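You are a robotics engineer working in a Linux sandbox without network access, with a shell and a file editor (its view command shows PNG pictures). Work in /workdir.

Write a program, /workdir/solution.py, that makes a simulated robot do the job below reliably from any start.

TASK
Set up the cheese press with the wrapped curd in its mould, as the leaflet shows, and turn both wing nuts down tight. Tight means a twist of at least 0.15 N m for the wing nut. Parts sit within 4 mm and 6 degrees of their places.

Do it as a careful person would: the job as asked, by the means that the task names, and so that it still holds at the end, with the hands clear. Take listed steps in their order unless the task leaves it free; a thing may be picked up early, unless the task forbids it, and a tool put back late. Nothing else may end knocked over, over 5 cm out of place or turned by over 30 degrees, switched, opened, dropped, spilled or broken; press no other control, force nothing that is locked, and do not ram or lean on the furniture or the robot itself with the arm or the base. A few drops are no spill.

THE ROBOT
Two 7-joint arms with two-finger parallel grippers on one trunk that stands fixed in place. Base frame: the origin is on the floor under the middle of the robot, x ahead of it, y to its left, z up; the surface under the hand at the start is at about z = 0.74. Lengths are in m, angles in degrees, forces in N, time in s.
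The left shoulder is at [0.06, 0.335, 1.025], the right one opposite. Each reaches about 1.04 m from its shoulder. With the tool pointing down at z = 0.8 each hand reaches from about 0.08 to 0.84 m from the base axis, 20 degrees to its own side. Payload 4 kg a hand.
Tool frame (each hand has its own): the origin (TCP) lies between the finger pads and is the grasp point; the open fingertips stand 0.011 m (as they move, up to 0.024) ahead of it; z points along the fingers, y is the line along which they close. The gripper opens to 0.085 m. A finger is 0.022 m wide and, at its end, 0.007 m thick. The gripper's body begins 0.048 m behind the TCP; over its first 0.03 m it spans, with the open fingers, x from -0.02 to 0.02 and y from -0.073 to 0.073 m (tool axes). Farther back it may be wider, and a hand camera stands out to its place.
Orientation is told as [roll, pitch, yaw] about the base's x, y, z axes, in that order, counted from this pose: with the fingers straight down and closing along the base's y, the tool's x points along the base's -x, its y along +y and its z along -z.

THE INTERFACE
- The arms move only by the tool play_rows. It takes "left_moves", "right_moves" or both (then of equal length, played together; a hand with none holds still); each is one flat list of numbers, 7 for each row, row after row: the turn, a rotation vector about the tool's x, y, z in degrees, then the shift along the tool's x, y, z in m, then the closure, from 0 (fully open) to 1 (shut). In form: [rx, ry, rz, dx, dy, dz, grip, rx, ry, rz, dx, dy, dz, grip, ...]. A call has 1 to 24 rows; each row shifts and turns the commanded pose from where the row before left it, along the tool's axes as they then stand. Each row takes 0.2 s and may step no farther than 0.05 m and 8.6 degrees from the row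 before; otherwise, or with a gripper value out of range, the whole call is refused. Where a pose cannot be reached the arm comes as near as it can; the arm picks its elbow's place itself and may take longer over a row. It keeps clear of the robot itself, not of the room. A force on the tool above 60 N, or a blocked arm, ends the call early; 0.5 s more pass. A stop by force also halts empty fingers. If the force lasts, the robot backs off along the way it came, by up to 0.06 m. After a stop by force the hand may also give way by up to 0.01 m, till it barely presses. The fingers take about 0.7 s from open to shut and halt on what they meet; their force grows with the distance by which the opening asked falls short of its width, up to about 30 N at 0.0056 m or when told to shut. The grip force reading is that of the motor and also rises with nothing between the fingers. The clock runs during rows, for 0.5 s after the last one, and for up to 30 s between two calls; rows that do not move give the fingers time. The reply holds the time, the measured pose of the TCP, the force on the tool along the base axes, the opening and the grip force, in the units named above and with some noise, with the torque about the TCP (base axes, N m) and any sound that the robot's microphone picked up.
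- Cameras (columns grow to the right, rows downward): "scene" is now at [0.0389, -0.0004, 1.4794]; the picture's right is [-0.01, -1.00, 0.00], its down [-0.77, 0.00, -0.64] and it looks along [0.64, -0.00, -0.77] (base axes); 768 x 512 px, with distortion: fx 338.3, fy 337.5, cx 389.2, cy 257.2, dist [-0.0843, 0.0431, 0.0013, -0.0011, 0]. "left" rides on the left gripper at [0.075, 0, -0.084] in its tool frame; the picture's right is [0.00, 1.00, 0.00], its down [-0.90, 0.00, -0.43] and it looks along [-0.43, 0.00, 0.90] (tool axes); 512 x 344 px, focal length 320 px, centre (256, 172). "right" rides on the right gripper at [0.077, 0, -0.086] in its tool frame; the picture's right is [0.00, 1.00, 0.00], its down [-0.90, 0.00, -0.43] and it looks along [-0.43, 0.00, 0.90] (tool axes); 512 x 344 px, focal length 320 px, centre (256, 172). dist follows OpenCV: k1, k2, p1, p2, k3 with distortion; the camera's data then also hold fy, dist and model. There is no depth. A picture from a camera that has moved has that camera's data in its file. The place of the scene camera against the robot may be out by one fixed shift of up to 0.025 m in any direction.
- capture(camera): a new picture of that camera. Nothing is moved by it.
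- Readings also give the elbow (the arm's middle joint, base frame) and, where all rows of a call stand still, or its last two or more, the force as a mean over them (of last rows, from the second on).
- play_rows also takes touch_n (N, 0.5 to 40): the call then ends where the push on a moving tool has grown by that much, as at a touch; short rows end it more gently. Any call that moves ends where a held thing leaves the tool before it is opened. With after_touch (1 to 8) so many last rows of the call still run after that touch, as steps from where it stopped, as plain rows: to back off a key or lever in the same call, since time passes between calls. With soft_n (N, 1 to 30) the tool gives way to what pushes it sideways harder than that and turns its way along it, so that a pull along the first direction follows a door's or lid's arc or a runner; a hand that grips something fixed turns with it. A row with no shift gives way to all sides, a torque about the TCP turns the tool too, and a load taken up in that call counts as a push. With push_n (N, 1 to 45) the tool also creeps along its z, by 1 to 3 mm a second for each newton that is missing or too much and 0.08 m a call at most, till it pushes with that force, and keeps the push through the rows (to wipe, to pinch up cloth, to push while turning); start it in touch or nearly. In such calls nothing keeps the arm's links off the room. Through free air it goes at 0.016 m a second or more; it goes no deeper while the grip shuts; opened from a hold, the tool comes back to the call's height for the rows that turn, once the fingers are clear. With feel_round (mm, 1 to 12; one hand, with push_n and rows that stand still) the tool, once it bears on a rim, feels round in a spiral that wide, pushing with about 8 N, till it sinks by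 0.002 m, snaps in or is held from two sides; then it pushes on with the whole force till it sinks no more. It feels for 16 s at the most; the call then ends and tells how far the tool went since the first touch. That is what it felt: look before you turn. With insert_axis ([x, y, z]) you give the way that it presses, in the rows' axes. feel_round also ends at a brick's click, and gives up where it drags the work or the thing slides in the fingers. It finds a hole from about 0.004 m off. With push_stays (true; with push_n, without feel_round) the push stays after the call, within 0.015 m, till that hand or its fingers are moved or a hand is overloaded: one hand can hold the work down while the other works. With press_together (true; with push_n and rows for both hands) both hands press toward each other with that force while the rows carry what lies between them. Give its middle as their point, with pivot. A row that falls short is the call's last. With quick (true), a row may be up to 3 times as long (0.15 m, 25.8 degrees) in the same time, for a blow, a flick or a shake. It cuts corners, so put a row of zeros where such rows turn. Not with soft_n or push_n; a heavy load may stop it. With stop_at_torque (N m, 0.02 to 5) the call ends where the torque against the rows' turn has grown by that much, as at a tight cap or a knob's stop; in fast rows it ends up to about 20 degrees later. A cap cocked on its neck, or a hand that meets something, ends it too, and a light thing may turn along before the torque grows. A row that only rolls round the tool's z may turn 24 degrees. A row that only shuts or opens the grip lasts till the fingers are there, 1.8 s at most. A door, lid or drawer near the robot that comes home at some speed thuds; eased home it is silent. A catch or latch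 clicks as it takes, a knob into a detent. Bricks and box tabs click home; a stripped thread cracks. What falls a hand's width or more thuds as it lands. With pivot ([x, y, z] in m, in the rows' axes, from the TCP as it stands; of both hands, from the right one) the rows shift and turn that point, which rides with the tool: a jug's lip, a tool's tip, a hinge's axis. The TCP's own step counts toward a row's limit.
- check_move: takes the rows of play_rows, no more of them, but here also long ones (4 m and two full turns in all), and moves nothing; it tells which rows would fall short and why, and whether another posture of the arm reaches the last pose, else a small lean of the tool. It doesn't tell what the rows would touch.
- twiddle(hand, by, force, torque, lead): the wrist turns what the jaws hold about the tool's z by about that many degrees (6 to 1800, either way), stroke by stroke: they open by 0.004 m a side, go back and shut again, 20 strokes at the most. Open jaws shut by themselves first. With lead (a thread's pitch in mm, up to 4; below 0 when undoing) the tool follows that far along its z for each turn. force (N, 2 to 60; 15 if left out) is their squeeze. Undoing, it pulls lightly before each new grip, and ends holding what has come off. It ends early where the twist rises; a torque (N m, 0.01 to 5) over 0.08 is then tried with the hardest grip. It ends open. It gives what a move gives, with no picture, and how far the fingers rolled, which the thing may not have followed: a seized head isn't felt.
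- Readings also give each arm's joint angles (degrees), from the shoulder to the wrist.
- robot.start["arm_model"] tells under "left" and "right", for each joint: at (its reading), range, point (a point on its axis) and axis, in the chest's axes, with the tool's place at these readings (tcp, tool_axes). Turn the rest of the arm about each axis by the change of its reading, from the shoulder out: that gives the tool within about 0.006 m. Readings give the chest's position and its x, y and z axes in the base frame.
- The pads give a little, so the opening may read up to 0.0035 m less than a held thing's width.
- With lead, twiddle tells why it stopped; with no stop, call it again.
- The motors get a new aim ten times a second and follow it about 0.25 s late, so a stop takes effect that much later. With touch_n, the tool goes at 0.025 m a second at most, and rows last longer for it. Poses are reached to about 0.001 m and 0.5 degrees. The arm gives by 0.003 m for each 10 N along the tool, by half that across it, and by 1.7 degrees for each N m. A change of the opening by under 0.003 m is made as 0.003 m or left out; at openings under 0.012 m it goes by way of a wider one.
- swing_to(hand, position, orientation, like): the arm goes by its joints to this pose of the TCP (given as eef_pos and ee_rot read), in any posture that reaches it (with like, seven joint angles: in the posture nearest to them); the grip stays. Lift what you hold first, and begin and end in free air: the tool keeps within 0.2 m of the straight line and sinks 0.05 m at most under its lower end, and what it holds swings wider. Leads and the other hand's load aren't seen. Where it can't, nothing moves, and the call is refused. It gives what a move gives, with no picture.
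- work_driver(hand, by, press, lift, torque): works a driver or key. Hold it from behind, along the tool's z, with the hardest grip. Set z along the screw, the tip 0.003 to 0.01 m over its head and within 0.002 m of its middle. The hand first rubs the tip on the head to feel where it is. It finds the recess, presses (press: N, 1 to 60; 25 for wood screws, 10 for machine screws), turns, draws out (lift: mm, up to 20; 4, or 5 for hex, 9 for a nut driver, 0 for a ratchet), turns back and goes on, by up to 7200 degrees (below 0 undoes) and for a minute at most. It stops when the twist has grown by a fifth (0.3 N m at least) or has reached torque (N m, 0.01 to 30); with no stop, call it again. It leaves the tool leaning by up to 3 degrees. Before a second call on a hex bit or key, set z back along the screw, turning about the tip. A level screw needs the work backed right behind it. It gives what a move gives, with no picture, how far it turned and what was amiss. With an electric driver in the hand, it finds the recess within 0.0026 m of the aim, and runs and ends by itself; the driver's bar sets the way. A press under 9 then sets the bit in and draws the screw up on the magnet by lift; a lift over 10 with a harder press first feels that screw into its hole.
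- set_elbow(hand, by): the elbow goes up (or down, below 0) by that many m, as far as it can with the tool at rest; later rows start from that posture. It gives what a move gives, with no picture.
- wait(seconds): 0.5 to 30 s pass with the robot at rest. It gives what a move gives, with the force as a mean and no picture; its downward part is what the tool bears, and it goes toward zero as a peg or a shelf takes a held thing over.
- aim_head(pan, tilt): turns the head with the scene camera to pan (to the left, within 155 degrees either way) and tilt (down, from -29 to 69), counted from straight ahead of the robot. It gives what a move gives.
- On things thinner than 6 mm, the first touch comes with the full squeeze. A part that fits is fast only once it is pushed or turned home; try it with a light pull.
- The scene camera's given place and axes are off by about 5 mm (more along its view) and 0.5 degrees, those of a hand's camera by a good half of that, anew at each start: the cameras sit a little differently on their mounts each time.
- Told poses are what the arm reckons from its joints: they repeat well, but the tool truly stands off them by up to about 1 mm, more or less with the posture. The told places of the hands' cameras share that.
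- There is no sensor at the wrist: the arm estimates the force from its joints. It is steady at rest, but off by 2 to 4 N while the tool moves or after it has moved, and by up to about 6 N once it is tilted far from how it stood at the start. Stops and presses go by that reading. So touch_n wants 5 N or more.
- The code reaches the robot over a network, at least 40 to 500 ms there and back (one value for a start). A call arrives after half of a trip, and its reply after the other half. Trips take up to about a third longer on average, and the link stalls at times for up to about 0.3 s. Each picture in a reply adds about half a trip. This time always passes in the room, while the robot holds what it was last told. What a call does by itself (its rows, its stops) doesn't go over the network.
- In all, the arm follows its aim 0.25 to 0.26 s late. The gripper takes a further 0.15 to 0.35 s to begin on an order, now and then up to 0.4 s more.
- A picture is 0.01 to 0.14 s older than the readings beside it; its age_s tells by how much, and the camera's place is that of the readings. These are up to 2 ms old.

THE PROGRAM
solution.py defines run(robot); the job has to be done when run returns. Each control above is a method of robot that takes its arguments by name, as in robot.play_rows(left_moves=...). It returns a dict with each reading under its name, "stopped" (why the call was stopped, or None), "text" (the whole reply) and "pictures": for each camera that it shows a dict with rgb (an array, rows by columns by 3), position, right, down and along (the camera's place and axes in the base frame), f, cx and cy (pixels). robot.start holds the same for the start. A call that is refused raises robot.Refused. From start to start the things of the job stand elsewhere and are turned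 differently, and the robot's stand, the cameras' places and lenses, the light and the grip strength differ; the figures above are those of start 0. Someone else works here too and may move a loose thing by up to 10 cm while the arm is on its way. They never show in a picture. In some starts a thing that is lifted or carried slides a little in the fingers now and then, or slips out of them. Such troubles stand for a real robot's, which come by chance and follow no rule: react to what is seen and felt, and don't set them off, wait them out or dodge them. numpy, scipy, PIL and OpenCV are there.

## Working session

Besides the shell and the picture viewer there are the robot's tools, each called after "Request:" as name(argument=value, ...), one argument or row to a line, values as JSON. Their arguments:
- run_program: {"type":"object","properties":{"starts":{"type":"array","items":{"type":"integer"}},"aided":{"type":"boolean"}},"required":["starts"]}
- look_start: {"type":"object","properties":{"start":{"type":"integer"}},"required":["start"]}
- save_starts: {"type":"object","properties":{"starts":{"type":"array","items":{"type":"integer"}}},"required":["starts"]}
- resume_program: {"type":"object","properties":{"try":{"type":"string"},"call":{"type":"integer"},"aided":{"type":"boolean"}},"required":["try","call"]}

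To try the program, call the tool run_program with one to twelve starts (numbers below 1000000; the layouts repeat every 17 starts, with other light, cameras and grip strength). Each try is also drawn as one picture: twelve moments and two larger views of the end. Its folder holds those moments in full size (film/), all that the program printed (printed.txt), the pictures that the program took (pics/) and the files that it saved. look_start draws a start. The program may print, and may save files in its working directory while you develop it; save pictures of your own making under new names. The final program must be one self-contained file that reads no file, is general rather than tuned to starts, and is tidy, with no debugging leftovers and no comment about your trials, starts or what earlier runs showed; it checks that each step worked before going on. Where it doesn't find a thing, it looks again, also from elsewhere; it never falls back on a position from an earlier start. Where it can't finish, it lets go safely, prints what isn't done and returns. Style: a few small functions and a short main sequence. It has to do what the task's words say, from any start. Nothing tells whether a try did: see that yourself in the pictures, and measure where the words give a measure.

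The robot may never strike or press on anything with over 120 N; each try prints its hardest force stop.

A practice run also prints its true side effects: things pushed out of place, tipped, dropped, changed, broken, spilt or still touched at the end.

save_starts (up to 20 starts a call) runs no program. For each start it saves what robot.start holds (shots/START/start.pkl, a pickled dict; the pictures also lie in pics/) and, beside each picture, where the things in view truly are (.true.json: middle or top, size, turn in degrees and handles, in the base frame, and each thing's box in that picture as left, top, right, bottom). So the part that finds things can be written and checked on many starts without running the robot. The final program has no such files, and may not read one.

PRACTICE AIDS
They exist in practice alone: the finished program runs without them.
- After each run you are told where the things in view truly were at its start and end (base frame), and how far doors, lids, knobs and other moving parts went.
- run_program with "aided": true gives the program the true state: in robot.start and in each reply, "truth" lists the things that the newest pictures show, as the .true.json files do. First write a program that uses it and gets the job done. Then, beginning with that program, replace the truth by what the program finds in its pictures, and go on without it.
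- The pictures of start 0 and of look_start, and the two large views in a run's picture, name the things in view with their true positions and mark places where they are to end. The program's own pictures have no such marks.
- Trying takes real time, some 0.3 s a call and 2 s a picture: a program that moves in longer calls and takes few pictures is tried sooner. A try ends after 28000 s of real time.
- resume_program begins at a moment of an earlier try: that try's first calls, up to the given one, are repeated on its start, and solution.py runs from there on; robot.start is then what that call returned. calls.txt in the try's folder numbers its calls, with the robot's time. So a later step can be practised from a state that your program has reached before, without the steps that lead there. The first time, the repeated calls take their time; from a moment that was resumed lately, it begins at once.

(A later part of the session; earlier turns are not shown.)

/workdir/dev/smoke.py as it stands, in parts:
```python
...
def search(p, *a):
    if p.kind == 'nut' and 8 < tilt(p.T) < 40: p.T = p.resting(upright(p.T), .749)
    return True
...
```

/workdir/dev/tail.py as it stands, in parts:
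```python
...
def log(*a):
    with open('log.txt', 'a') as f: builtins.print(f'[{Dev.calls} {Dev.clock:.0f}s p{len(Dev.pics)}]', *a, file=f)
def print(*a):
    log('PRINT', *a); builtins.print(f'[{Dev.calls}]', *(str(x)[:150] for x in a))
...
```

```bash
cd /workdir && cat src/f_bench.py src/g_plan.py dev/tail.py mk.sh
```

```text
# ---------------------------------------------------------------- the work bench

TABLE_Z = 0.74
TABLE_CORNERS = np.array([(0.2, -0.6), (0.9, 0.6)])
CAMERA, CAMERA_AXIS = np.array([0.076, 0, -0.085]), np.array([-0.43, 0, 0.9])

# Where the hand must not go, from the board, and how far that may lie back: the table, the leaflet behind the
# board, and what stands beyond its ends.
FENCES = [(box(-800, 800, -400, 500, -50, 0), 0 * Z),
          (Prism([(-350, 145, 0), (-350, 225, 280), (-350, 500, 280), (-350, 500, 0)], (700, 0, 0)), 0.05 * Y),
          (box(400, 800, -200, 500, 0, 110), 0.12 * X), (box(-800, -490, -400, 500, 0, 400), -0.03 * X)]


def cheapest(options, surcharge, budget=np.inf):
    """The best of (cost, option) pairs once a surcharge that is slow to work out is added, with its total."""
    choice = None
    for cost, option in sorted(options, key=lambda pair: pair[0]):
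        if cost >= budget:
            break
        cost += surcharge(option)
        if cost < budget:
            budget, choice = cost, option
    return budget, choice


class Bench:
    """What is known of the board, the parts and the press so far, and the arm that is at work."""

    def __init__(self, robot):
        self.arms = {side: Arm(robot, side) for side in SIDES}
        self.arm, self.board = self.arms[1], Part('board')
        self.fences = {Body([solid], 30): give for solid, give in FENCES}
        self.nuts = [Part('nut', side * ROD_X) for side in SIDES]
        self.parts = [*map(Part, ('base', 'dish', 'mould', 'curd', 'follower', 'block', 'bar')), *self.nuts]
        self.scene, self.base, self.press, self.overview = [self.board, *self.fences, *self.parts], self.parts[0], [], []
        self.chance = np.random.default_rng(0)

    def seat(self, part, height):
        """The pose in which a part is centred on its place in the press, at a height over the base's foot."""
        T = self.base.T @ pose([part.offset, 0, height])
        for support in self.press:
            if part.kind in ROUND and support.kind in ('dish', 'mould', 'follower') and support is not part:
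                T[:2, 3] = support.T[:2, 3]
        return T

    def height(self, part):
        return part.T[2, 3] - self.base.T[2, 3]

    # Moving about

    def room(self, T, opening, spare=None):
        """The least gap from the hand at T, and from its load, to everything else."""
        arm = self.arm
        moving = [gripper(opening).at(T)] + ([arm.load.at(T @ arm.hold)] if arm.load else [])
        return min(a.gap(b) for a in moving for b in self.scene if b not in (spare, arm.load))

    def travel(self, T):
        """Goes up, across and down to a pose, no higher than it takes to clear what stands in the way."""
        arm = self.arm
        for z in np.arange(min(arm.T[2, 3], T[2, 3]), 1.2, 0.01):
            way = arm.route(raised(arm.T, z), raised(T, z), 0.015)
            if all(self.room(step, arm.opening) > 0.012 for step in way):
                break
        else:
            raise Trouble('the way is blocked')
        for stop in (way[0], way[-1], T):
            arm.go(stop)

    def park(self):
        arm = self.arm
        self.travel(hand_down((0.52, 0.4 * arm.side, 1.03), 180))
        arm.jaw(OPEN)

    def use(self, side):
        """Changes to the arm on that side, and has it take its own measure of the press."""
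        if self.arm.side != side:
            self.park()
            self.arm = self.arms[side]
            if self.press:
                self.check_press()

    # Looking

    def survey(self):
        """Looks over the table with both hands' cameras and finds the loose parts."""
        self.overview = []
        for side in (self.arm.side, -self.arm.side):
            self.arm, views = self.arms[side], []
            for y, pitch in ((0.34, 7), (0.34, 25), (0.17, 25), (0.17, 7), (0, 7), (0, 25)):
                self.travel(hand_down((0.52, side * y, 1.32), 180, pitch) @ pose(0.31 * Z))
                self.arm.jaw(OPEN)
                views.append(self.arm.look())
            fit([], views, freedom(0, 0), arms=[self.arm])
            self.arm.wood = np.median([view.wood for view in views], 0)
            self.overview += views
            self.park()
        self.find_all()
        if self.press:
            self.check_press()

    def find_all(self):
        board = self.board
        if not search(board, [TABLE_Z], self.overview, TABLE_CORNERS, []):
            raise Trouble('the parts board was not found')
        fit([board], self.overview, freedom(2, (0, 0, 0.3)), arms=list(self.arms.values()))
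        board.T = board.resting(spun_like(upright(board.T), turn(-90 * Z), 180), TABLE_Z)
        for fence, give in self.fences.items():
            fence.T = board.T @ pose(give)
        loose = sorted((part for part in self.parts if part not in self.press), key=lambda part: -part.radius)
        for done, part in enumerate(loose, 1):
            known = [body for body in self.scene if body not in loose[done:]]
            search(part, TABLE_Z + MM * np.array([4, 19]), self.overview, TABLE_CORNERS, known)
        for fence, give in self.fences.items():
            for share in np.linspace(0, 1, 11):
                fence.T = board.T @ pose(share * give)
                if min(fence.gap(part) for part in self.parts) > 0.005:
                    break

    def look_at(self, body, yaws):
        """Close pictures of a body's place, with the hand turned to each of the yaws."""
        arm, views = self.arm, []
        outward = unit(np.cross(body.centre - arm.pivots[1], Z))
        for yaw in sorted(yaws, reverse=arm.wound() < 0):
            options = []
            for slant, back in itertools.product((0, 15, -15, 30, -30, 45), (0, 0.04, 0.08)):
                T = turn(slant * outward) @ hand_down((0, 0, 0), arm.side * yaw)
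                eye = CAMERA + (0.15 + 0.9 * body.radius + back) * CAMERA_AXIS
                options.append((abs(slant) + 500 * back, pose(body.centre) @ T @ pose(-eye)))
            _, T = cheapest(options, lambda T: arm.strain(T) if self.room(T, OPEN) > 0.02 else np.inf)
            if T is not None:
                self.travel(T)
                arm.jaw(OPEN)
                views.append(arm.look())
        if not views:
            raise Trouble(f'the {body.kind} is out of sight')
        return views

    def locate(self, part):
        """Measures a loose part from close by, following it where it has been moved."""
        floors = {TABLE_Z + MM * z for z in (0, 9, 19, 28, *HEIGHTS.get(part.kind, ())[:2])}
        for _ in range(3):
            aim = part.centre
            views = self.look_at(part, np.array([30, 120, 210]) + self.chance.uniform(-10, 10))
            if not any(search(part, floors, views, [aim[:2] - reach, aim[:2] + reach], self.scene, 0.25)
                       for reach in (part.radius + 0.02, part.radius + 0.12)):
                break
            if length(part.centre - aim) < 0.03:
                fit([self.board], views, freedom((2, 2, 0), (0, 0, 0.2)), self.scene)
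                return
        raise Trouble(f'the {part.kind} was not found')

    def check_press(self):
        """Measures the press from all round, and with it the camera."""
        for _ in range(2):
            before, views = self.base.T, self.look_at(self.base, (10, 85, 160, 235))
            if fit(self.press, views, freedom((5, 5, 2), (0, 0, 2)), self.scene) > 0.45:
                fit([self.base], views, freedom(2, (0, 0, 0.5)), self.scene, [self.arm])
                for part in self.press[1:]:
                    last = part.T
                    if fit([part], views, freedom(1.5, 1), self.scene) < part.seen:
                        part.T = last
                return views
            before = self.base.T
            self.locate(self.base)
            self.base.T = spun_like(self.base.T, before, 180)
            for part in self.press[1:]:
                part.T = self.base.T @ inverse(before) @ part.T
        raise Trouble('the press was not found')

    def follow_press(self, view):
        if fit(self.press, [view], freedom((1.5, 1.5, 0), (0, 0, 0.4)), self.scene) < 0.3:
            raise Trouble('the press is no longer where it was')

    def check_hold(self, view):
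        """Measures how the load lies in the fingers."""
        arm = self.arm
        quality = fit([arm.load], [view], freedom((3, 1, 3), (2, 5, 2), arm.T[:3, :3]), self.scene)
        if quality < arm.load.seen or not arm.holds():
            raise Trouble(f'the {arm.load.kind} has slipped')
        arm.hold = inverse(arm.T) @ arm.load.T


# ---------------------------------------------------------------- planning

def effort(bench, T, openings, part):
    """A cost for working at a pose: joints near their limits, fingers near other things."""
    cost = bench.arm.strain(T) + bench.arm.strain(moved(T, 0.05 * Z))
    for lift, wanted in ((3 * MM, 4 * MM), (12 * MM, 12 * MM)):
        if cost < np.inf:
            gap = min(bench.room(moved(T, lift * Z), opening, part) for opening in openings)
            cost += 60 * max(0, 1 - gap / wanted) if gap > 0.5 * MM else np.inf
    return cost + bench.chance.uniform(0, 3)


def plan(bench, part, grips, ends):
    """The easiest grip, with the tool's poses for taking the part and for leaving it at one of the ends."""
    least, way = np.inf, None
    for rank, grip in enumerate(grips):
        for cost, tools in grip.tools(part.T):
            starts, cost = [(2 * lean(T), T) for T in tools], cost + 20 * rank
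            taking, start = cheapest(starts, lambda T: np.inf if gripper(grip.wide).at(T).gap(part) < 0.5 * MM else
                                     effort(bench, T, (grip.wide, grip.width), part), least - cost)
            if start is not None:
                leaving, end = cheapest(ends(inverse(part.T) @ start),
                                        lambda T: effort(bench, T, (grip.loose, grip.width), part), least - cost - taking)
                if end is not None:
                    least, way = cost + taking + leaving, (grip, start, end)
    return way


def plan_shove(bench, part):
    """The tool's poses at the start and the end of a push with the shut fingers."""
    options, foot = [], part.points()[:, 2].min()
    others = [body for body in bench.scene if body is not part]
    ring = Tube(0, part.radius / MM + 12, 5, 5).rings(5 * MM)[:, :3] + (*part.centre[:2], foot)
    for yaw, height, side in itertools.product(range(0, 360, 20), (3 * MM, 12 * MM), SIDES):
        way = side * turn(yaw * Z)[:3, 0]
        back = ((part.centre - part.points()) @ way).max() + 0.016
        start = hand_down((*(part.centre - back * way)[:2], foot + height + fingertip(0)), yaw)
        crowd = np.mean(np.min([other.distance(ring + 0.025 * way) for other in others], 0) < 0)
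        options.append((300 * crowd + 1000 * height, (start, moved(start, 0.03 * way))))
    _, ends = cheapest(options, lambda ends: sum(effort(bench, moved(T, -2 * MM * Z), [0], part) for T in ends))
    if not ends:
        raise Trouble(f'the {part.kind} cannot be reached')
    return ends


def on_press(bench, part):
    """The ends that put a part in its place."""
    seat = bench.seat(part, HEIGHTS[part.kind][1] * MM)
    spins = [turn(spin * Z) for spin in range(0, 360, 180 if part.kind == 'bar' else 15)]
    return lambda tool: [(2 * lean(T), T) for T in (seat @ spin @ tool for spin in spins) if lean(T) < 35]


def on_board(bench, part):
    """The ends that leave a part on a free spot of the board, upright if it can be done."""
    spots = apply(bench.board.T, [(x, y, 9 * MM) for x in (-0.2, -0.12, 0, 0.12, 0.2) for y in (-0.08, 0, 0.06)])
    gaps = np.min([other.distance(points) for other in bench.parts if other is not part
                   for points in (spots, spots + 0.025 * Z)] + [bench.board.distance(spots + 0.015 * Z) * 10], 0)
    costs = 1000 * np.maximum(part.radius + 0.03 - gaps, 0) + 50 * length(spots - (0.52, 0.12 * bench.arm.side, 0.75))

    def ends(tool):
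        for yaw, pitch in itertools.product(range(0, 360, 30), range(-75, 76, 15)):
            T = hand_down((0, 0, 0), yaw, pitch) @ inverse(tool)
            off = abs(wrap(tilt(T), 90))
            for i in np.argsort(costs)[:3] if off < 33 else ():
                rest = part.resting(moved(T, spots[i] - part.at(T).centre), spots[i, 2])
                yield costs[i] + 0.7 * abs(pitch) + 3 * off + 200 * round(tilt(T) / 90), rest @ tool
    return ends


def near_robot(bench, base):
    """The ends that leave the base on bare table before the board."""
    spots = []
    for x, y in itertools.product(np.arange(-0.14, 0.15, 0.02), (-0.23, -0.245, -0.26, -0.275)):
        T = bench.board.T @ pose([x, y, 0])
        gap = min(base.at(T).gap(other) for other in bench.parts[1:])
        cost = 300 * abs(T[1, 3] - 0.03) + 300 * abs(y + 0.26) + 2000 * max(0.05 - gap, 0)
        spots.append((cost, T))
    _, spot = cheapest(spots, lambda T: 300 * clutter(bench.overview, T[:3, 3]))
    return lambda tool: [(lean(T), T) for T in (spot @ turn(spin * Z) @ tool for spin in HALF_TURNS)]


def clutter(views, spot):
    """The share of the base's footprint round a spot that does not look like the table's wood."""
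    _, hues = flat_maps(views, spot[:2] + np.outer(SIDES, (0.08, 0.12)), spot[2])
    return np.mean(length(hues) > 0.2)




# ---- dev wrapper
import pickle, time, traceback, builtins, os
np.set_printoptions(precision=4, suppress=True, linewidth=200)
class Dev:
    calls = 0; clock = 0; truth = []; pics = []; bench = None; t0 = time.time(); states = {}; last = None; cpu = 0
def log(*a):
    with open('log.txt', 'a') as f: builtins.print(f'[{Dev.calls} {Dev.clock:.0f}s p{len(Dev.pics)}]', *a, file=f)
def print(*a):
    log('PRINT', *a); builtins.print(f'[{Dev.calls}]', *(str(x)[:150] for x in a))
class Spy:
    def __init__(s, robot): s._r = robot; s.start = robot.start; s.Refused = robot.Refused
    def __getattr__(s, name):
        def call(**kw):
            Dev.calls += 1
            r = getattr(s._r, name)(**kw); Dev.clock = r.get('clock', Dev.clock); Dev.last = r
            if name == 'wait': Dev.last_wait = r
            if name == 'capture': Dev.truth = r.get('truth', [])
            if name == 'check_move' and 'fall short' in r['text']: log('SHORT', r['text'][:300])
            odd = [l for l in r['text'].split('\n') if l and not any(k in l for k in ('_eef', '_ee_', '_contact', '_torque:', '_gripper', '_joint', '_elbow', 'chest', 'head pan', 'clock', 'allow', 'mean force', 'every row', 'picture'))]
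            if odd and name not in ('capture', 'check_move'): log('   ', name, ' | '.join(odd).replace('the force on the tool changed by as much as was asked', 'touch').split('; the commanded')[0][:300])
            return r
        return call
def vs(part):
    ts = [t for t in Dev.truth if t['name'].split()[-1] == part.kind]
    s = f'{part.kind} {part.T[:3, 3]} tilt {tilt(part.T):.1f} yaw {heading(part.T[:2, 0]):.1f}'
    if ts:
        t = min(ts, key=lambda t: length(part.centre - t['centre']))
        s += f" ERR {np.round(1000 * (part.centre - t['centre']), 1)} foot {1000 * (part.points()[:, 2].min() - t['foot_top_z'][0]):.1f} true tilt {t['tilt']} yaw {t['yaw']}"
    return s
def hook(owner, name, after):
    f = owner[name] if isinstance(owner, dict) else getattr(owner, name)
    def g(*a, **k):
        t = time.process_time(); r = f(*a, **k); after(r, time.process_time() - t, *a, **k); return r
    g.__name__ = name
    owner.__setitem__(name, g) if isinstance(owner, dict) else setattr(owner, name, g)
G = globals()
def state():
    b = Dev.bench
    return dict(poses=[p.T for p in b.scene], press=[b.parts.index(p) for p in b.press], side=b.arm.side, offsets=[p.offset for p in b.parts],
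                lens={s: a.lens for s, a in b.arms.items()}, opening={s: a.opening for s, a in b.arms.items()}, wood={s: a.wood for s, a in b.arms.items()}, clock=Dev.clock, calls=Dev.calls)
def on_look(v, dt, arm):
    Dev.pics.append(dict(arm=arm.name, T=arm.T, width=arm.width, told=v.told, f=v.f, truth=Dev.truth, state=state(), load=arm.load and Dev.bench.parts.index(arm.load)))
hook(Arm, 'look', on_look)
hook(Bench, '__init__', lambda r, dt, b, robot: setattr(Dev, 'bench', b))
hook(G, 'search', lambda r, dt, part, *a, **k: log(f'search {r} {match([(v, part) for v in a[1]], a[3]):.2f} {dt:.0f}s', vs(part)))
def on_fit(r, dt, bodies, views, motions, scene=(), arms=()):
    if motions.shape[1] == 2 and motions[5].any(): return
    if arms or (bodies and Dev.bench.press and bodies[0] is Dev.bench.base and len(bodies) == len(Dev.bench.press)) or len(views) == 1:
        log(f'  fit {r:.2f} n{len(bodies)} v{len(views)}', vs(bodies[0]) if bodies else '', *(f'lens {a.name} {np.round(a.lens[:3, 3] * 1000, 1)} {np.round(turn_of(a.lens), 2)}' for a in arms))
hook(G, 'fit', on_fit)
def on_press_check(views, dt, b):
    for p in b.press[1:]: log(f'  press {match([(v, p) for v in views], b.scene):.2f} rel {np.round(1000 * apply(inverse(b.base.T), p.T[:3, 3]), 1)}', vs(p))
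hook(Bench, 'check_press', on_press_check)
hook(G, 'seated', lambda r, dt, b, p: log('seated', r, np.round(1000 * apply(inverse(b.base.T), p.T[:3, 3]), 1), vs(p)) if length(p.T[:2, 3] - b.base.T[:2, 3]) < 0.1 else None)
def on_plan(way, dt, b, part, grips, ends):
    log(f'plan {part.kind} {dt:.0f}s', b.arm.name, *(() if not way else (f'grip {GRIPS[part.kind].index(way[0])}', *(f'| {T[:3, 3]} lean {lean(T):.0f} q {np.round(b.arm.posture(T)[0])}' for T in way[1:]))))
hook(G, 'plan', on_plan)
def force(arm): return np.array(Dev.last.get(arm.name + '_contact_force', []))
hook(Arm, 'lower', lambda r, dt, arm, T, **k: log(f'lower ends {1000 * r:.1f} above; z {arm.T[2, 3]:.4f} F {force(arm)} q {np.round(arm.joints)}'))
hook(Arm, 'jaw', lambda r, dt, arm, o: log(f'jaw {o:.4f} width {arm.width:.4f} gf {Dev.last.get(arm.name + "_gripper_force")}') if o < 0.084 else None)
hook(Bench, 'check_hold', lambda r, dt, b, v: log('  hold', np.round(1000 * b.arm.hold[:3, 3], 1), np.round(turn_of(b.arm.hold), 1), 'w', b.arm.width, 'gf', b.arm.squeeze))
def tr(kind, near=None):
    ts = [t for t in Dev.truth if t['name'].split()[-1] == kind]
    return min(ts, key=lambda t: length(near - t['centre']) if near is not None else 0) if ts else dict(yaw=np.nan, centre=[np.nan] * 3, tilt=np.nan)
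hook(G, 'straddle', lambda r, dt, b, nut: log(f'straddle gap {1000 * r:.2f} wound {b.arm.wound():.0f}', vs(nut), 'base', tr('base')['centre'], tr('base')['yaw'], 'bar tilt', tr('bar')['tilt']))
hook(G, 'stroke', lambda r, dt, arm, a: log(f'stroke {r[0]:.0f} {"RESISTED" if r[1] else ""} wound {arm.wound():.0f} w {arm.width} T {arm.T[:3, 3]} F {force(arm)} Tz {Dev.last[arm.name + "_torque"][2]} q3 {arm.joints[2]}'))
hook(G, 'plan_shove', lambda r, dt, b, p: log('SHOVE', r[0][:3, 3], r[1][:3, 3]))
_persist = persist
def persist(bench, step, *what):
    Dev.states[Dev.calls] = state(); log('=====', step.__name__, *(getattr(w, 'kind', w) for w in what), 'real', round(time.time() - Dev.t0), 'cpu', round(time.process_time()))
    pickle.dump(dict(pics=Dev.pics, states=Dev.states, start={k: v for k, v in bench.arm.robot.start.items() if k != 'pictures'}), open('dev.pkl', 'wb'))
    return _persist(bench, step, *what)
def restore(robot, path, calls):
    D = pickle.load(open(path, 'rb')); S = D['states'][calls]
    robot.start = {**D['start'], **robot.start}; Dev.calls = calls
    b = Bench(robot)
    for p, T in zip(b.scene, S['poses']): p.T = T
    for p, o in zip(b.parts, S['offsets']): p.offset = o
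    for s, a in b.arms.items(): a.lens, a.opening, a.wood = S['lens'][s], S['opening'][s], S['wood'][s]
    b.press, b.arm = [b.parts[i] for i in S['press']], b.arms[S['side']]
    return b
_run = run
def run(robot):
    spy = Spy(robot)
    try: G.get('experiment', _run)(spy)
    except Exception:
        log(traceback.format_exc()); builtins.print(traceback.format_exc()[-600:])
    log('END real', round(time.time() - Dev.t0), 'cpu', round(time.process_time()))
    pickle.dump(dict(pics=Dev.pics, states=Dev.states, start={k: v for k, v in spy.start.items() if k != 'pictures'}), open('dev.pkl', 'wb'))
#!/bin/bash
# usage: mk.sh [final | experiment.py]
cd /workdir
cat src/[a-z]_*.py > solution.py
[ "$1" = final ] && exit 0
cat dev/tail.py $1 >> solution.py
python -m py_compile solution.py
```

```bash
cd /workdir && for s in 18 19; do echo "== $s"; grep -E "TIGHT|straddle|FINAL|END" runs/023_start$s/log.txt | cut -c1-230 | sed 's/wound/wd/; s/nut yaw/ny/'; done
```

```text
== 18
[905 1217s p167] straddle gap 7.98 wd 76 nut [0.3355 0.1132 0.8911] tilt 0.0 yaw -9.2 ERR [-0.5 -0.8  1.3] foot 2.1 true tilt 0 yaw -8.0 base [0.347, 0.037, 0.822] 98.0 bar tilt 0
[961 1384s p168] straddle gap 0.81 wd -2 nut [0.3347 0.1131 0.8839] tilt 0.0 yaw -97.0 ERR [-0.3 -0.9  1.1] foot 1.9 true tilt 0 yaw 83.0 base [0.346, 0.037, 0.822] 98.0 bar tilt 0
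[972 1398s p169] straddle gap 7.71 wd -60 nut [ 0.3578 -0.041   0.8908] tilt 0.0 yaw -43.1 ERR [-0.2 -1.   1. ] foot 1.8 true tilt 0 yaw 138.0 base [0.346, 0.037, 0.822] 98.0 bar tilt 0
[1031 1564s p170] straddle gap 0.94 wd -60 nut [ 0.3579 -0.0418  0.8841] tilt 0.0 yaw -47.5 ERR [-0.1 -0.8  1.3] foot 2.1 true tilt 0 yaw -47.0 base [0.347, 0.036, 0.822] 98.0 bar tilt 0
[1041 1578s p171] straddle gap 0.84 wd -5 nut [0.3352 0.1123 0.884 ] tilt 0.0 yaw -97.3 ERR [-0.8 -0.7  1.2] foot 2.0 true tilt 0 yaw 83.0 base [0.347, 0.036, 0.822] 98.0 bar tilt 0
[1045 1583s p172] TIGHT r0 own  roll -0 wd 33 lag 0 ny 38.0 z 0.893 w 0.0181 Tz -0.05 z 0.9110 base [0.347, 0.036] 98.0 seen 0.76 -0.3
[1048 1586s p173] TIGHT r0 own  roll 0 wd 72 lag 0 ny -7.0 z 0.894 w 0.0181 Tz -0.1 z 0.9113 base [0.348, 0.036] 98.0 seen 0.68 -0.7
[1051 1590s p174] TIGHT r0 own  roll -0 wd 96 lag 1 ny -35.0 z 0.893 w 0.0181 Tz -0.07 z 0.9109 base [0.348, 0.036] 98.0 seen 0.62 -0.4
[1057 1601s p175] TIGHT r0 own  roll 0 wd -21 lag 1 ny -80.0 z 0.893 w 0.0181 Tz -0.13 z 0.9115 base [0.347, 0.036] 98.0 seen 0.74 -0.4
[1060 1604s p176] TIGHT r0 own  roll -0 wd 18 lag 6 ny -120.0 z 0.893 w 0.0181 Tz -0.07 z 0.9114 base [0.347, 0.036] 98.0 seen 0.67 -0.5
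[1072 1620s p177] straddle gap 1.30 wd -62 nut [ 0.3585 -0.0417  0.8844] tilt 0.0 yaw -48.8 ERR [ 0.5 -0.7  1.6] foot 2.4 true tilt 0 yaw -47.0 base [0.347, 0.036, 0.822] 98.0 bar tilt 0
[1076 1626s p178] TIGHT r1 own  roll -0 wd -25 lag 19 ny -75.0 z 0.894 w 0.0167 Tz -0.05 z 0.9117 base [0.347, 0.036] 98.0 seen 0.72 -0.2
[1079 1630s p179] TIGHT r1 own  roll 0 wd 14 lag 24 ny -114.0 z 0.894 w 0.0167 Tz -0.01 z 0.9117 base [0.347, 0.036] 98.0 seen 0.71 0.0
[1082 1633s p180] TIGHT r1 own RESISTED roll -0 wd 27 lag 23 ny -130.0 z 0.894 w 0.0167 Tz -0.1 z 0.9117 base [0.347, 0.036] 98.0 seen 0.68 0.0
[1085 1635s p181] TIGHT r1 own RESISTED roll -0 wd 30 lag 22 ny -135.0 z 0.894 w 0.0167 Tz -0.06 z 0.9117 base [0.347, 0.036] 98.0 seen 0.69 -0.0
[1096 1650s p182] straddle gap 0.24 wd 10 nut [0.3356 0.1128 0.8834] tilt 0.0 yaw 61.2 ERR [-0.4 -0.2  1.6] foot 2.4 true tilt 0 yaw -118.0 base [0.347, 0.036, 0.822] 98.0 bar tilt 0
[1100 1654s p183] TIGHT r2 own RESISTED roll -0 wd 31 lag 23 ny -120.0 z 0.893 w 0.0165 Tz -0.07 z 0.9121 base [0.347, 0.036] 98.0 seen 0.75 -0.2
[1103 1657s p184] TIGHT r2 own RESISTED roll -0 wd 32 lag 21 ny -123.0 z 0.893 w 0.0167 Tz -0.05 z 0.9121 base [0.347, 0.036] 98.0 seen 0.77 -0.2
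[1113 1670s p185] straddle gap 0.63 wd 9 nut [ 0.3579 -0.0417  0.8838] tilt 0.0 yaw 44.7 ERR [-0.1 -0.7  1. ] foot 1.8 true tilt 0 yaw -135.0 base [0.347, 0.036, 0.822] 98.0 bar tilt 0
[1116 1684s p186] TIGHT r3 twiddle RESISTED roll 27 wd 34 lag 24 ny -139.0 z 0.894 w 0.0275 Tz -0.06 z 0.9115 base [0.347, 0.036] 98.0 seen 0.65 0.3
[1119 1698s p187] TIGHT r3 twiddle RESISTED roll 5 wd 38 lag 24 ny -144.0 z 0.894 w 0.0257 Tz -0.06 z 0.9115 base [0.347, 0.036] 98.0 seen 0.65 0.3
[1131 1714s p188] straddle gap 0.18 wd 13 nut [0.3357 0.1128 0.8833] tilt 0.0 yaw 56.6 ERR [-0.3 -0.2  1.5] foot 2.3 true tilt 0 yaw -123.0 base [0.347, 0.036, 0.822] 98.0 bar tilt 0
[1134 1728s p189] TIGHT r4 twiddle RESISTED roll 27 wd 36 lag 25 ny -125.0 z 0.893 w 0.0281 Tz -0.07 z 0.9116 base [0.347, 0.036] 98.0 seen 0.78 -0.3
[1137 1741s p190] TIGHT r4 twiddle RESISTED roll 3 wd 38 lag 25 ny -128.0 z 0.893 w 0.0259 Tz -0.07 z 0.9116 base [0.346, 0.036] 97.0 seen 0.77 -1.2
[1156 1764s p194] FINAL [np.True_, np.True_, np.True_, np.True_, np.True_, np.True_, np.True_, np.True_]
[1159 1772s p194] END real 2955 cpu 194
== 19
[906 1127s p162] straddle gap 8.10 wd 48 nut [0.3558 0.0702 0.8907] tilt 0.0 yaw -165.8 ERR [-0.2 -0.8  0.9] foot 1.7 true tilt 0 yaw 15.0 base [0.357, 0.149, 0.822] 89.0 bar tilt 0
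[969 1321s p163] straddle gap 1.31 wd 0 nut [0.3556 0.0699 0.8839] tilt 0.0 yaw -108.9 ERR [ 0.6 -1.1  1.1] foot 1.9 true tilt 0 yaw 72.0 base [0.357, 0.149, 0.822] 89.0 bar tilt 0
[980 1334s p164] straddle gap 8.06 wd 55 nut [0.3593 0.2259 0.8907] tilt 0.0 yaw -165.9 ERR [ 0.3 -1.1  0.9] foot 1.7 true tilt 0 yaw -165.0 base [0.357, 0.149, 0.822] 89.0 bar tilt 0
[1013 1415s p165] straddle gap 5.37 wd -55 nut [0.3593 0.2254 0.888 ] tilt 0.0 yaw 133.1 ERR [ 0.3 -1.6  1.2] foot 1.0 true tilt 0 yaw 134.0 base [0.357, 0.149, 0.822] 89.0 bar tilt 0
[1052 1523s p166] straddle gap 0.96 wd -3 nut [0.3589 0.2253 0.8836] tilt 0.0 yaw -102.6 ERR [-0.1 -0.7  0.8] foot 1.6 true tilt 0 yaw -102.0 base [0.357, 0.148, 0.822] 89.0 bar tilt 0
[1061 1533s p167] straddle gap 1.52 wd 0 nut [0.3554 0.0698 0.8841] tilt 0.0 yaw -108.8 ERR [ 0.4 -0.2  1.3] foot 2.1 true tilt 0 yaw 72.0 base [0.357, 0.148, 0.822] 89.0 bar tilt 0
[1065 1538s p168] TIGHT r0 own  roll 0 wd 39 lag 0 ny 27.0 z 0.893 w 0.0181 Tz -0.12 z 0.9106 base [0.357, 0.148] 89.0 seen 0.65 0.4
[1068 1541s p169] TIGHT r0 own  roll -0 wd 78 lag 0 ny -18.0 z 0.893 w 0.0181 Tz -0.26 z 0.9104 base [0.357, 0.148] 89.0 seen 0.62 0.2
[1074 1552s p170] TIGHT r0 own  roll -0 wd -38 lag 20 ny -43.0 z 0.893 w 0.0166 Tz -0.3 z 0.9109 base [0.357, 0.148] 89.0 seen 0.63 -0.0
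[1077 1554s p171] TIGHT r0 own RESISTED roll -0 wd -29 lag 23 ny -51.0 z 0.893 w 0.0163 Tz -0.14 z 0.9110 base [0.357, 0.148] 89.0 seen 0.60 0.2
[1080 1557s p172] TIGHT r0 own RESISTED roll -0 wd -19 lag 23 ny -63.0 z 0.893 w 0.0166 Tz -0.16 z 0.9110 base [0.357, 0.148] 89.0 seen 0.64 0.2
[1090 1569s p173] straddle gap 0.94 wd -4 nut [0.3591 0.2254 0.8836] tilt 0.0 yaw -102.1 ERR [ 0.1 -0.6  0.8] foot 1.6 true tilt 0 yaw -101.0 base [0.357, 0.148, 0.822] 89.0 bar tilt 0
[1094 1574s p174] TIGHT r1 own RESISTED roll -0 wd 26 lag 23 ny -111.0 z 0.894 w 0.0166 Tz -0.1 z 0.9104 base [0.358, 0.148] 88.0 seen 0.62 -0.3
[1097 1577s p175] TIGHT r1 own RESISTED roll -0 wd 47 lag 24 ny -133.0 z 0.893 w 0.0166 Tz -0.15 z 0.9105 base [0.358, 0.148] 88.0 seen 0.74 -0.6
[1109 1591s p176] straddle gap 1.43 wd -38 nut [0.3557 0.0697 0.884 ] tilt 0.0 yaw 115.7 ERR [ 0.7 -0.3  2.2] foot 2.0 true tilt 0 yaw -63.0 base [0.358, 0.148, 0.822] 88.0 bar tilt 0
[1113 1595s p177] TIGHT r2 own RESISTED roll -0 wd -17 lag 24 ny -66.0 z 0.893 w 0.0166 Tz -0.12 z 0.9104 base [0.358, 0.148] 88.0 seen 0.60 0.2
[1116 1597s p178] TIGHT r2 own RESISTED roll -0 wd -14 lag 22 ny -71.0 z 0.893 w 0.0166 Tz -0.17 z 0.9103 base [0.358, 0.148] 88.0 seen 0.65 0.2
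[1127 1610s p179] straddle gap 0.77 wd 25 nut [0.3598 0.2255 0.8834] tilt 0.0 yaw -133.2 ERR [-0.2 -0.5  1.6] foot 1.4 true tilt 0 yaw -133.0 base [0.358, 0.148, 0.822] 88.0 bar tilt 0
[1130 1624s p180] TIGHT r3 twiddle RESISTED roll 29 wd 51 lag 22 ny -140.0 z 0.893 w 0.0278 Tz -0.05 z 0.9111 base [0.358, 0.148] 88.0 seen 0.73 -0.3
[1133 1637s p181] TIGHT r3 twiddle RESISTED roll 6 wd 57 lag 23 ny -145.0 z 0.893 w 0.0255 Tz -0.31 z 0.9110 base [0.358, 0.148] 88.0 seen 0.71 -0.3
[1144 1651s p182] straddle gap 1.29 wd -33 nut [0.3558 0.0696 0.8839] tilt 0.0 yaw 108.3 ERR [ 0.8 -0.4  2.1] foot 1.9 true tilt 0 yaw -71.0 base [0.358, 0.148, 0.822] 88.0 bar tilt 0
[1147 1665s p183] TIGHT r4 twiddle RESISTED roll 25 wd -11 lag 24 ny -73.0 z 0.893 w 0.0281 Tz -0.09 z 0.9117 base [0.358, 0.149] 87.0 seen 0.67 -0.9
[1150 1679s p184] TIGHT r4 twiddle RESISTED roll 2 wd -10 lag 26 ny -73.0 z 0.893 w 0.0259 Tz -0.15 z 0.9117 base [0.358, 0.149] 87.0 seen 0.66 -1.2
[1170 1700s p188] FINAL [np.True_, np.True_, np.True_, np.True_, np.True_, np.True_, np.True_, np.True_]
[1173 1710s p188] END real 2896 cpu 181
```

```bash
cd /workdir && ls runs/023_start18 | head; cat > dev/tight.py <<'E'
import re,sys,glob
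for d in sys.argv[1:]:
    print('==',d)
    out=''
    for l in open(d+'/log.txt'):
        if 'straddle gap' in l:
            m=re.search(r'gap (\S+) wound (\S+).*base (\[.*?\]) (\S+) bar tilt (\S+)',l); 
            if out: print(out)
            out=f'gap {m[1]} b{m[4]} t{m[5]}:'
        elif 'TIGHT' in l:
            m=re.search(r'TIGHT r\d (\w+) (RESISTED)? ?roll (\S+) wound (\S+) lag (\S+) nut yaw (\S+) z (\S+) w (\S+) Tz (\S+).*\] (\S+) seen (\S+) (\S+)',l)
            out+=f' {m[1][0]}{"R" if m[2] else ""}[L{m[5]} n{float(m[6]):.0f} b{float(m[10]):.0f}]'
        elif 'PRINT' in l: out+=' !'+l.split('PRINT')[1].strip()[14:50] if out else ''
    print(out)
E
python dev/tight.py runs/023_start{20,21,22,24,27,30,32,25}
```

```text
calls.txt
dev.pkl
film
film.png
log.txt
pics
printed.txt
solution.py
== runs/023_start20
gap 7.45 b94.0 t0:
gap 0.41 b94.0 t0:
gap 7.73 b94.0 t0:
gap 0.92 b94.0 t0:
gap 0.42 b94.0 t0: o[L0 n-14 b94] o[L0 n-59 b94]
gap 0.93 b94.0 t0: o[L1 n-28 b94] o[L-0 n-74 b94] o[L0 n-119 b94] o[L0 n-164 b94] o[L1 n155 b94] o[L0 n110 b94] o[L7 n72 b94] oR[L23 n61 b94] oR[L24 n45 b94]
gap 0.27 b94.0 t0: oR[L23 n-72 b94] oR[L25 n-94 b94]
gap 1.08 b94.0 t0: tR[L24 n43 b94] tR[L25 n40 b94]
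gap 0.39 b94.0 t0: t[L14 n-102 b94] tR[L25 n-113 b94] tR[L25 n-123 b94]
== runs/023_start21
gap 8.08 b-85.0 t0:
gap 0.75 b-85.0 t0:
gap 7.65 b-85.0 t0:
gap 0.64 b-86.0 t0:
gap 0.80 b-86.0 t0: o[L0 n133 b-86] o[L0 n88 b-86] o[L0 n43 b-86] o[L0 n-2 b-86] o[L24 n-23 b-86]
gap 0.25 b-86.0 t0: o[L22 n-166 b-86] o[L24 n161 b-86] oR[L23 n148 b-86] oR[L21 n140 b-86]
gap 0.77 b-86.0 t0: oR[L25 n-25 b-86] oR[L23 n-28 b-86]
gap 0.16 b-86.0 t0: tR[L22 n136 b-86] tR[L23 n131 b-86]
gap 0.69 b-86.0 t0: tR[L27 n-28 b-86] tR[L24 n-32 b-89]
== runs/023_start22
gap 7.83 b84.0 t0:
gap 5.30 b84.0 t0:
gap 2.77 b84.0 t0:
gap 1.02 b84.0 t0:
gap 7.97 b84.0 t0:
gap 6.33 b84.0 t0:
gap 0.91 b84.0 t0:
gap 1.08 b84.0 t0: t[L-0 n-92 b84] t[L-0 n-137 b84] t[L-0 n178 b84] t[L1 n134 b84] t[L1 n89 b84] t[L22 n65 b84]
gap 1.01 b84.0 t0: t[L21 n-142 b84] t[L4 n-172 b84] tR[L24 n177 b84] tR[L23 n169 b84]
gap 0.50 b84.0 t0: tR[L24 n60 b84] tR[L26 n57 b84]
gap 0.59 b84.0 t0: oR[L21 n163 b84] oR[L23 n159 b84]
gap 0.22 b84.0 t0: oR[L24 n53 b84] oR[L22 n49 b81]
== runs/023_start24
gap 8.76 b72.0 t0:
gap 6.97 b71.0 t0:
gap 5.44 b70.0 t0:
gap 5.12 b70.0 t0: !a nut does not run down its rod
gap 0.11 b70.0 t1:
gap 7.75 b70.0 t1:
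gap 7.65 b70.0 t1:
gap 7.12 b70.0 t1:
gap 7.15 b70.0 t1: !a nut does not run down its rod
gap 4.63 b70.0 t1:
gap 2.24 b70.0 t1:
gap 0.98 b70.0 t1:
gap -0.16 b70.0 t1: t[L6 n20 b70]
gap 1.00 b70.0 t1: t[L1 n-58 b70] t[L22 n-82 b70] t[L24 n-125 b70] tR[L25 n-159 b70] tR[L24 n-171 b70]
gap -0.14 b70.0 t0: tR[L25 n25 b70] tR[L26 n22 b70]
gap 0.71 b70.0 t0: oR[L23 n178 b70] oR[L24 n160 b70]
gap 0.01 b70.0 t0: oR[L26 n21 b69] oR[L23 n15 b63]
== runs/023_start27
gap 7.56 b-86.0 t0:
gap 0.88 b-86.0 t0:
gap 7.87 b-86.0 t0:
gap 0.70 b-87.0 t0:
gap 0.85 b-87.0 t0: t[L0 n-133 b-87] t[L0 n-178 b-87] t[L0 n137 b-87] t[L-0 n92 b-87] t[L-0 n47 b-87]
gap 0.72 b-87.0 t0: t[L-0 n39 b-87] t[L-0 n-6 b-87] t[L1 n-49 b-87] t[L15 n-63 b-87] tR[L22 n-68 b-87] tR[L24 n-80 b-87]
gap 0.27 b-87.0 t0: tR[L23 n41 b-87] tR[L24 n37 b-87]
gap -0.24 b-87.0 t0: oR[L20 n-86 b-88] oR[L23 n-88 b-88]
gap 0.20 b-88.0 t0: oR[L20 n29 b-90] oR[L20 n26 b-92]
== runs/023_start30
gap 7.15 b88.0 t0:
gap 0.71 b87.0 t0:
gap 7.48 b87.0 t0:
gap 0.84 b87.0 t0:
gap 0.66 b87.0 t0: t[L0 n119 b87] t[L0 n74 b87] t[L0 n29 b87] t[L-0 n-16 b87]
gap 0.81 b87.0 t0: t[L0 n23 b87] t[L-0 n-23 b87] t[L0 n-67 b87] t[L-0 n-113 b87] t[L-1 n-158 b87] t[L-1 n157 b87] t[L-1 n112 b87] t[L11 n79 b87] tR[L24 n63 b87] tR[L24 n56 b87]
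gap 0.01 b87.0 t0: t[L12 n-31 b87] tR[L25 n-40 b87] tR[L24 n-50 b87]
gap 0.08 b87.0 t0: oR[L24 n54 b87] oR[L24 n51 b87]
gap -0.12 b87.0 t0: oR[L22 n-55 b87] oR[L21 n-58 b87]
== runs/023_start32
gap 7.58 b164.0 t0:
gap 6.70 b164.0 t0:
gap 0.97 b164.0 t0:
gap 7.17 b164.0 t0:
gap 0.98 b164.0 t0:
gap -0.29 b164.0 t0: t[L-0 n-43 b164]
gap 1.09 b164.0 t0: t[L0 n42 b164] t[L0 n-3 b164] t[L1 n-48 b164] t[L0 n-93 b164] t[L0 n-138 b164] t[L1 n177 b164] t[L1 n132 b164] t[L2 n88 b164] t[L2 n43 b164] t[L2 n-2 b164] t[L2 n-46 b164] t[L24 n-69 b164] tR[L28 n-102 b164] tR[L26 n-112 b164]
gap -0.72 b164.0 t1: t[L27 n-52 b164] t[L28 n-94 b164] tR[L26 n-104 b164] tR[L27 n-111 b164]
gap 0.16 b164.0 t0: oR[L25 n-105 b160]
gap 0.11 b160.0 t0: o[L27 n-130 b160] oR[L25 n-135 b160] oR[L24 n-139 b160]
== runs/023_start25
gap 8.61 b-86.0 t0:
gap 8.22 b-86.0 t0:
gap 5.38 b-87.0 t0:
gap 1.07 b-87.0 t0:
gap 7.93 b-87.0 t0:
gap 5.50 b-87.0 t0:
gap 4.14 b-87.0 t0:
gap 1.85 b-87.0 t0: !a nut does not run down its rod !the press was not found !the press was not found !the press was not found !the press was not found !the press was not found
```

```bash
cd /workdir && grep -E "stroke|straddle|PRINT|play_rows" runs/023_start24/log.txt | sed -n '/straddle/,$p' | cut -c1-200 | head -70
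```

```text
[781 1068s p143] straddle gap 8.76 wound 29 nut [ 0.2757 -0.0411  0.8898] tilt 0.0 yaw -152.9 ERR [-1.3 -0.1 -0. ] foot 0.8 true tilt 0 yaw -153.0 base [0.301, 0.033, 0.822] 72.0 bar tilt 0
[783 1073s p143] stroke 71  wound 94 w 0.018 T [ 0.2758 -0.0397  0.9098] F [0.  2.4 0.4] Tz 0.21 q3 8.0
[787 1086s p143] stroke 167  wound 83 w 0.018 T [ 0.2771 -0.0412  0.9093] F [ 1.3  2.1 -0.9] Tz 0.19 q3 3.5
[791 1100s p143] stroke 179  wound 82 w 0.018 T [ 0.2761 -0.0417  0.9087] F [ 2.2 -1.   0.2] Tz 0.27 q3 3.9
[795 1110s p143]     play_rows stopped in row 5 (right hand): the torque grew by the amount asked
[795 1110s p143] stroke 179 RESISTED wound -54 w 0.018 T [ 0.2754 -0.0415  0.909 ] F [ 0.1 -1.6  0.3] Tz 0.36 q3 -28.9
[806 1125s p144] straddle gap 6.97 wound -55 nut [ 0.2739 -0.042   0.888 ] tilt 0.0 yaw 121.1 ERR [-1.1 -0.   0.2] foot -0.0 true tilt 0 yaw 122.0 base [0.3, 0.032, 0.822] 71.0 bar tilt 0
[808 1131s p144] stroke 155  wound 86 w 0.018 T [ 0.2743 -0.0417  0.9089] F [0.8 0.  1. ] Tz 0.2 q3 4.1
[812 1145s p144] stroke 176  wound 82 w 0.018 T [ 0.2733 -0.0413  0.9093] F [-1.1 -0.9 -0.1] Tz 0.24 q3 3.2
[816 1159s p144]     play_rows stopped in row 20 (right hand): the torque grew by the amount asked
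[816 1159s p144] stroke 180 RESISTED wound 57 w 0.018 T [ 0.2732 -0.0415  0.9093] F [-1.  -0.2  0. ] Tz 0.32 q3 -1.8
[827 1174s p145] straddle gap 5.44 wound 59 nut [ 0.2722 -0.0422  0.8865] tilt 0.0 yaw 176.0 ERR [-0.8 -0.2 -0.3] foot 0.5 true tilt 0 yaw -4.0 base [0.299, 0.032, 0.822] 70.0 bar tilt 0
[829 1178s p145] stroke 41  wound 96 w 0.018 T [ 0.2721 -0.0409  0.9093] F [-0.1  3.   0.1] Tz 0.09 q3 5.2
[833 1190s p145]     play_rows stopped in row 12 (right hand): the torque grew by the amount asked
[833 1190s p145] stroke 165 RESISTED wound 16 w 0.018 T [ 0.2732 -0.0417  0.9096] F [-0.2 -0.7  0.5] Tz 0.21 q3 -14.7
[844 1204s p146] straddle gap 5.12 wound 15 nut [ 0.2718 -0.0422  0.8861] tilt 0.0 yaw -135.6 ERR [-0.2 -0.2  0.3] foot 0.1 true tilt 0 yaw -135.0 base [0.299, 0.031, 0.822] 70.0 bar tilt 0
[846 1209s p146] stroke 85  wound 93 w 0.018 T [ 0.2721 -0.0418  0.9084] F [-0.3 -0.3  0.1] Tz 0.27 q3 2.7
[850 1222s p146] stroke 168  wound 82 w 0.018 T [ 0.2722 -0.0423  0.9083] F [1.7 0.  0.3] Tz 0.11 q3 -0.5
[854 1236s p146] stroke 179  wound 81 w 0.018 T [ 0.2724 -0.0424  0.9084] F [ 2.8 -1.5  0.5] Tz 0.13 q3 0.0
[858 1249s p146] stroke 180  wound 81 w 0.018 T [ 0.2715 -0.0419  0.9085] F [ 0.  -0.5  1.1] Tz 0.19 q3 0.1
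[862 1264s p146] stroke 180  wound 80 w 0.018 T [ 0.2717 -0.042   0.9084] F [-1.  -0.1 -0.1] Tz 0.12 q3 0.5
[866 1277s p146] stroke 180  wound 81 w 0.018 T [ 0.2718 -0.0424  0.9089] F [-1.9 -0.6 -0.3] Tz 0.24 q3 -0.4
[870 1291s p146] stroke 180  wound 80 w 0.018 T [ 0.2721 -0.0421  0.9089] F [-0.7 -0.7  1.1] Tz 0.22 q3 0.4
[874 1302s p146] stroke 94  wound 2 w 0.018 T [ 0.2719 -0.0422  0.9089] F [-1.1 -0.2  0.1] Tz 0.14 q3 -17.4
[874 1302s p146] PRINT Trying again: a nut does not run down its rod
[979 1428s p167] straddle gap 0.11 wound 5 nut [ 0.2705 -0.0423  0.8821] tilt 0.0 yaw -121.6 ERR [-1.5 -0.3  0.3] foot 1.1 true tilt 0 yaw 59.0 base [0.298, 0.031, 0.822] 70.0 bar tilt 1
[989 1442s p168] straddle gap 7.75 wound 66 nut [0.3242 0.1041 0.8898] tilt 0.0 yaw 175.3 ERR [-0.8  0.1 -0. ] foot 0.8 true tilt 0 yaw -5.0 base [0.298, 0.031, 0.822] 70.0 bar tilt 1
[991 1445s p168]     play_rows stopped in row 4 (right hand): the torque grew by the amount asked
[991 1445s p168] stroke 34 RESISTED wound 86 w 0.018 T [0.325  0.1046 0.9111] F [-1.6 -0.6  0.5] Tz 0.42 q3 1.2
[1002 1462s p169] straddle gap 7.65 wound -70 nut [0.3241 0.1041 0.8897] tilt 0.0 yaw 151.8 ERR [-0.9  0.1 -0.1] foot 0.7 true tilt 0 yaw -28.0 base [0.298, 0.031, 0.822] 70.0 bar tilt 1
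[1004 1467s p169]     play_rows stopped in row 13 (right hand): the torque grew by the amount asked
[1004 1467s p169] stroke 170 RESISTED wound 15 w 0.018 T [0.3259 0.1048 0.9103] F [-0.6 -2.   2.1] Tz 0.19 q3 -15.7
[1015 1480s p170] straddle gap 7.12 wound 14 nut [0.3241 0.1041 0.8892] tilt 0.0 yaw -127.6 ERR [-0.9  0.1  0.4] foot 0.2 true tilt 0 yaw -128.0 base [0.298, 0.031, 0.822] 70.0 bar tilt 1
[1017 1483s p170]     play_rows stopped in row 4 (right hand): the torque grew by the amount asked
[1017 1483s p170] stroke 86 RESISTED wound 28 w 0.018 T [0.3246 0.1038 0.912 ] F [-0.3 -0.1  0.5] Tz 0.11 q3 -11.8
[1028 1498s p171] straddle gap 7.15 wound 28 nut [0.3241 0.1041 0.8892] tilt 0.0 yaw -143.0 ERR [-0.9  0.1  0.4] foot 0.2 true tilt 0 yaw -143.0 base [0.298, 0.031, 0.822] 70.0 bar tilt 1
[1030 1502s p171] stroke 72  wound 90 w 0.018 T [0.3246 0.1053 0.9098] F [3.3 0.2 0.6] Tz 0.22 q3 6.6
[1034 1516s p171] stroke 165  wound 77 w 0.018 T [0.324  0.1046 0.9089] F [-0.1  1.7  0. ] Tz 0.13 q3 3.2
[1038 1529s p171] stroke 178  wound 75 w 0.018 T [0.3214 0.106  0.9095] F [-2.6  0.5  0.3] Tz 0.1 q3 3.0
[1042 1545s p171] stroke 180  wound 75 w 0.018 T [0.3234 0.1052 0.9091] F [-1.2  2.9  1. ] Tz 0.21 q3 2.5
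[1046 1555s p171]     play_rows stopped in row 6 (right hand): the torque grew by the amount asked
[1046 1555s p171] stroke 180 RESISTED wound -48 w 0.018 T [0.324  0.1053 0.9097] F [-1.7 -0.5 -0.3] Tz 0.27 q3 -33.6
[1046 1555s p171] PRINT Trying again: a nut does not run down its rod
[1151 1683s p192] straddle gap 4.63 wound -43 nut [0.3229 0.1047 0.8869] tilt 0.0 yaw 125.1 ERR [-1.1 -0.3  0.1] foot -0.1 true tilt 0 yaw -55.0 base [0.297, 0.031, 0.822] 70.0 bar tilt 1
[1153 1689s p192] stroke 143  wound 80 w 0.018 T [0.3239 0.105  0.911 ] F [1.1 2.7 1.2] Tz 0.33 q3 -6.5
[1157 1703s p192] stroke 175  wound 76 w 0.018 T [0.3245 0.105  0.9109] F [0.4 1.  0.7] Tz 0.1 q3 -7.1
[1161 1716s p192] stroke 180  wound 75 w 0.018 T [0.324  0.1049 0.9106] F [ 1.1  3.2 -1.2] Tz 0.25 q3 -6.3
[1162 1718s p192] stroke 25  wound 96 w 0.018 T [0.324  0.1048 0.9106] F [ 0.8  2.8 -0.9] Tz 0.29 q3 0.1
[1166 1732s p192]     play_rows stopped in row 16 (right hand): the torque grew by the amount asked
[1166 1732s p192] stroke 158 RESISTED wound 49 w 0.018 T [0.323  0.105  0.9108] F [-2.5  0.2 -0.9] Tz 0.39 q3 -12.8
[1177 1747s p193] straddle gap 2.24 wound 46 nut [0.3219 0.1048 0.8845] tilt 0.0 yaw -161.1 ERR [-1.1 -0.2 -0.3] foot 0.5 true tilt 0 yaw 19.0 base [0.297, 0.031, 0.822] 70.0 bar tilt 1
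[1179 1751s p193] stroke 54  wound 93 w 0.018 T [0.3225 0.1055 0.9102] F [0.2 2.3 0.4] Tz 0.2 q3 1.4
[1183 1764s p193] stroke 162  wound 77 w 0.018 T [0.3238 0.1052 0.9102] F [2.7 2.7 1. ] Tz 0.2 q3 -2.8
[1187 1780s p193] stroke 179  wound 75 w 0.018 T [0.3239 0.105  0.9105] F [ 1.2  3.6 -0.1] Tz 0.14 q3 -2.4
[1199 1798s p194] straddle gap 0.98 wound -82 nut [0.3222 0.105  0.8832] tilt 0.0 yaw 165.1 ERR [-0.8 -0.  -0.6] foot 0.2 true tilt 0 yaw -15.0 base [0.297, 0.031, 0.822] 70.0 bar tilt 1
[1206 1810s p195] straddle gap -0.16 wound 5 nut [ 0.2698 -0.0417  0.8821] tilt 0.0 yaw 59.1 ERR [-1.2  0.3  0.3] foot 1.1 true tilt 0 yaw 59.0 base [0.297, 0.031, 0.822] 70.0 bar tilt 1
[1207 1816s p195]     twiddle fingers rolled: 45.0 | strokes: 1
[1220 1834s p197] straddle gap 1.00 wound -81 nut [0.3218 0.1047 0.8833] tilt 0.0 yaw 166.0 ERR [-1.2 -0.3 -0.5] foot 0.3 true tilt 0 yaw -14.0 base [0.297, 0.031, 0.822] 70.0 bar tilt 1
[1221 1840s p197]     twiddle fingers rolled: 45.0 | strokes: 1
[1224 1849s p198]     twiddle fingers rolled: 45.0 | strokes: 1
[1227 1858s p199]     twiddle fingers rolled: 45.0 | strokes: 1
[1230 1874s p200]     twiddle fingers rolled: 24.0 | strokes: 2 | stopped: the twist at the wrist rose to the torque asked for
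[1233 1888s p201]     twiddle fingers rolled: 1.0 | strokes: 2 | stopped: the twist at the wrist rose to the torque asked for
[1246 1905s p203] straddle gap -0.14 wound 31 nut [ 0.2694 -0.0418  0.8821] tilt 0.0 yaw -152.7 ERR [-0.6  0.2  0.3] foot 1.1 true tilt 0 yaw 27.0 base [0.297, 0.032, 0.822] 70.0 bar tilt 0
[1247 1918s p203]     twiddle fingers rolled: 20.0 | strokes: 2 | stopped: the twist at the wrist rose to the torque asked for
[1250 1931s p204]     twiddle fingers rolled: 1.0 | strokes: 2 | stopped: the twist at the wrist rose to the torque asked for
[1264 1950s p206] straddle gap 0.71 wound 51 nut [0.3227 0.1048 0.883 ] tilt 0.0 yaw -169.6 ERR [-1.3 -0.2  0.2] foot 1.0 true tilt 0 yaw -170.0 base [0.297, 0.032, 0.822] 70.0 bar tilt 0
[1266 1954s p206]     play_rows stopped in row 6 (right hand): the torque grew by the amount asked
[1266 1954s p206] stroke 45 RESISTED wound 82 w 0.0168 T [0.3225 0.1057 0.9106] F [-2.6  0.5  0.4] Tz 0.11 q3 3.7
[1272 1965s p207]     play_rows stopped in row 4 (right hand): the torque grew by the amount asked
```

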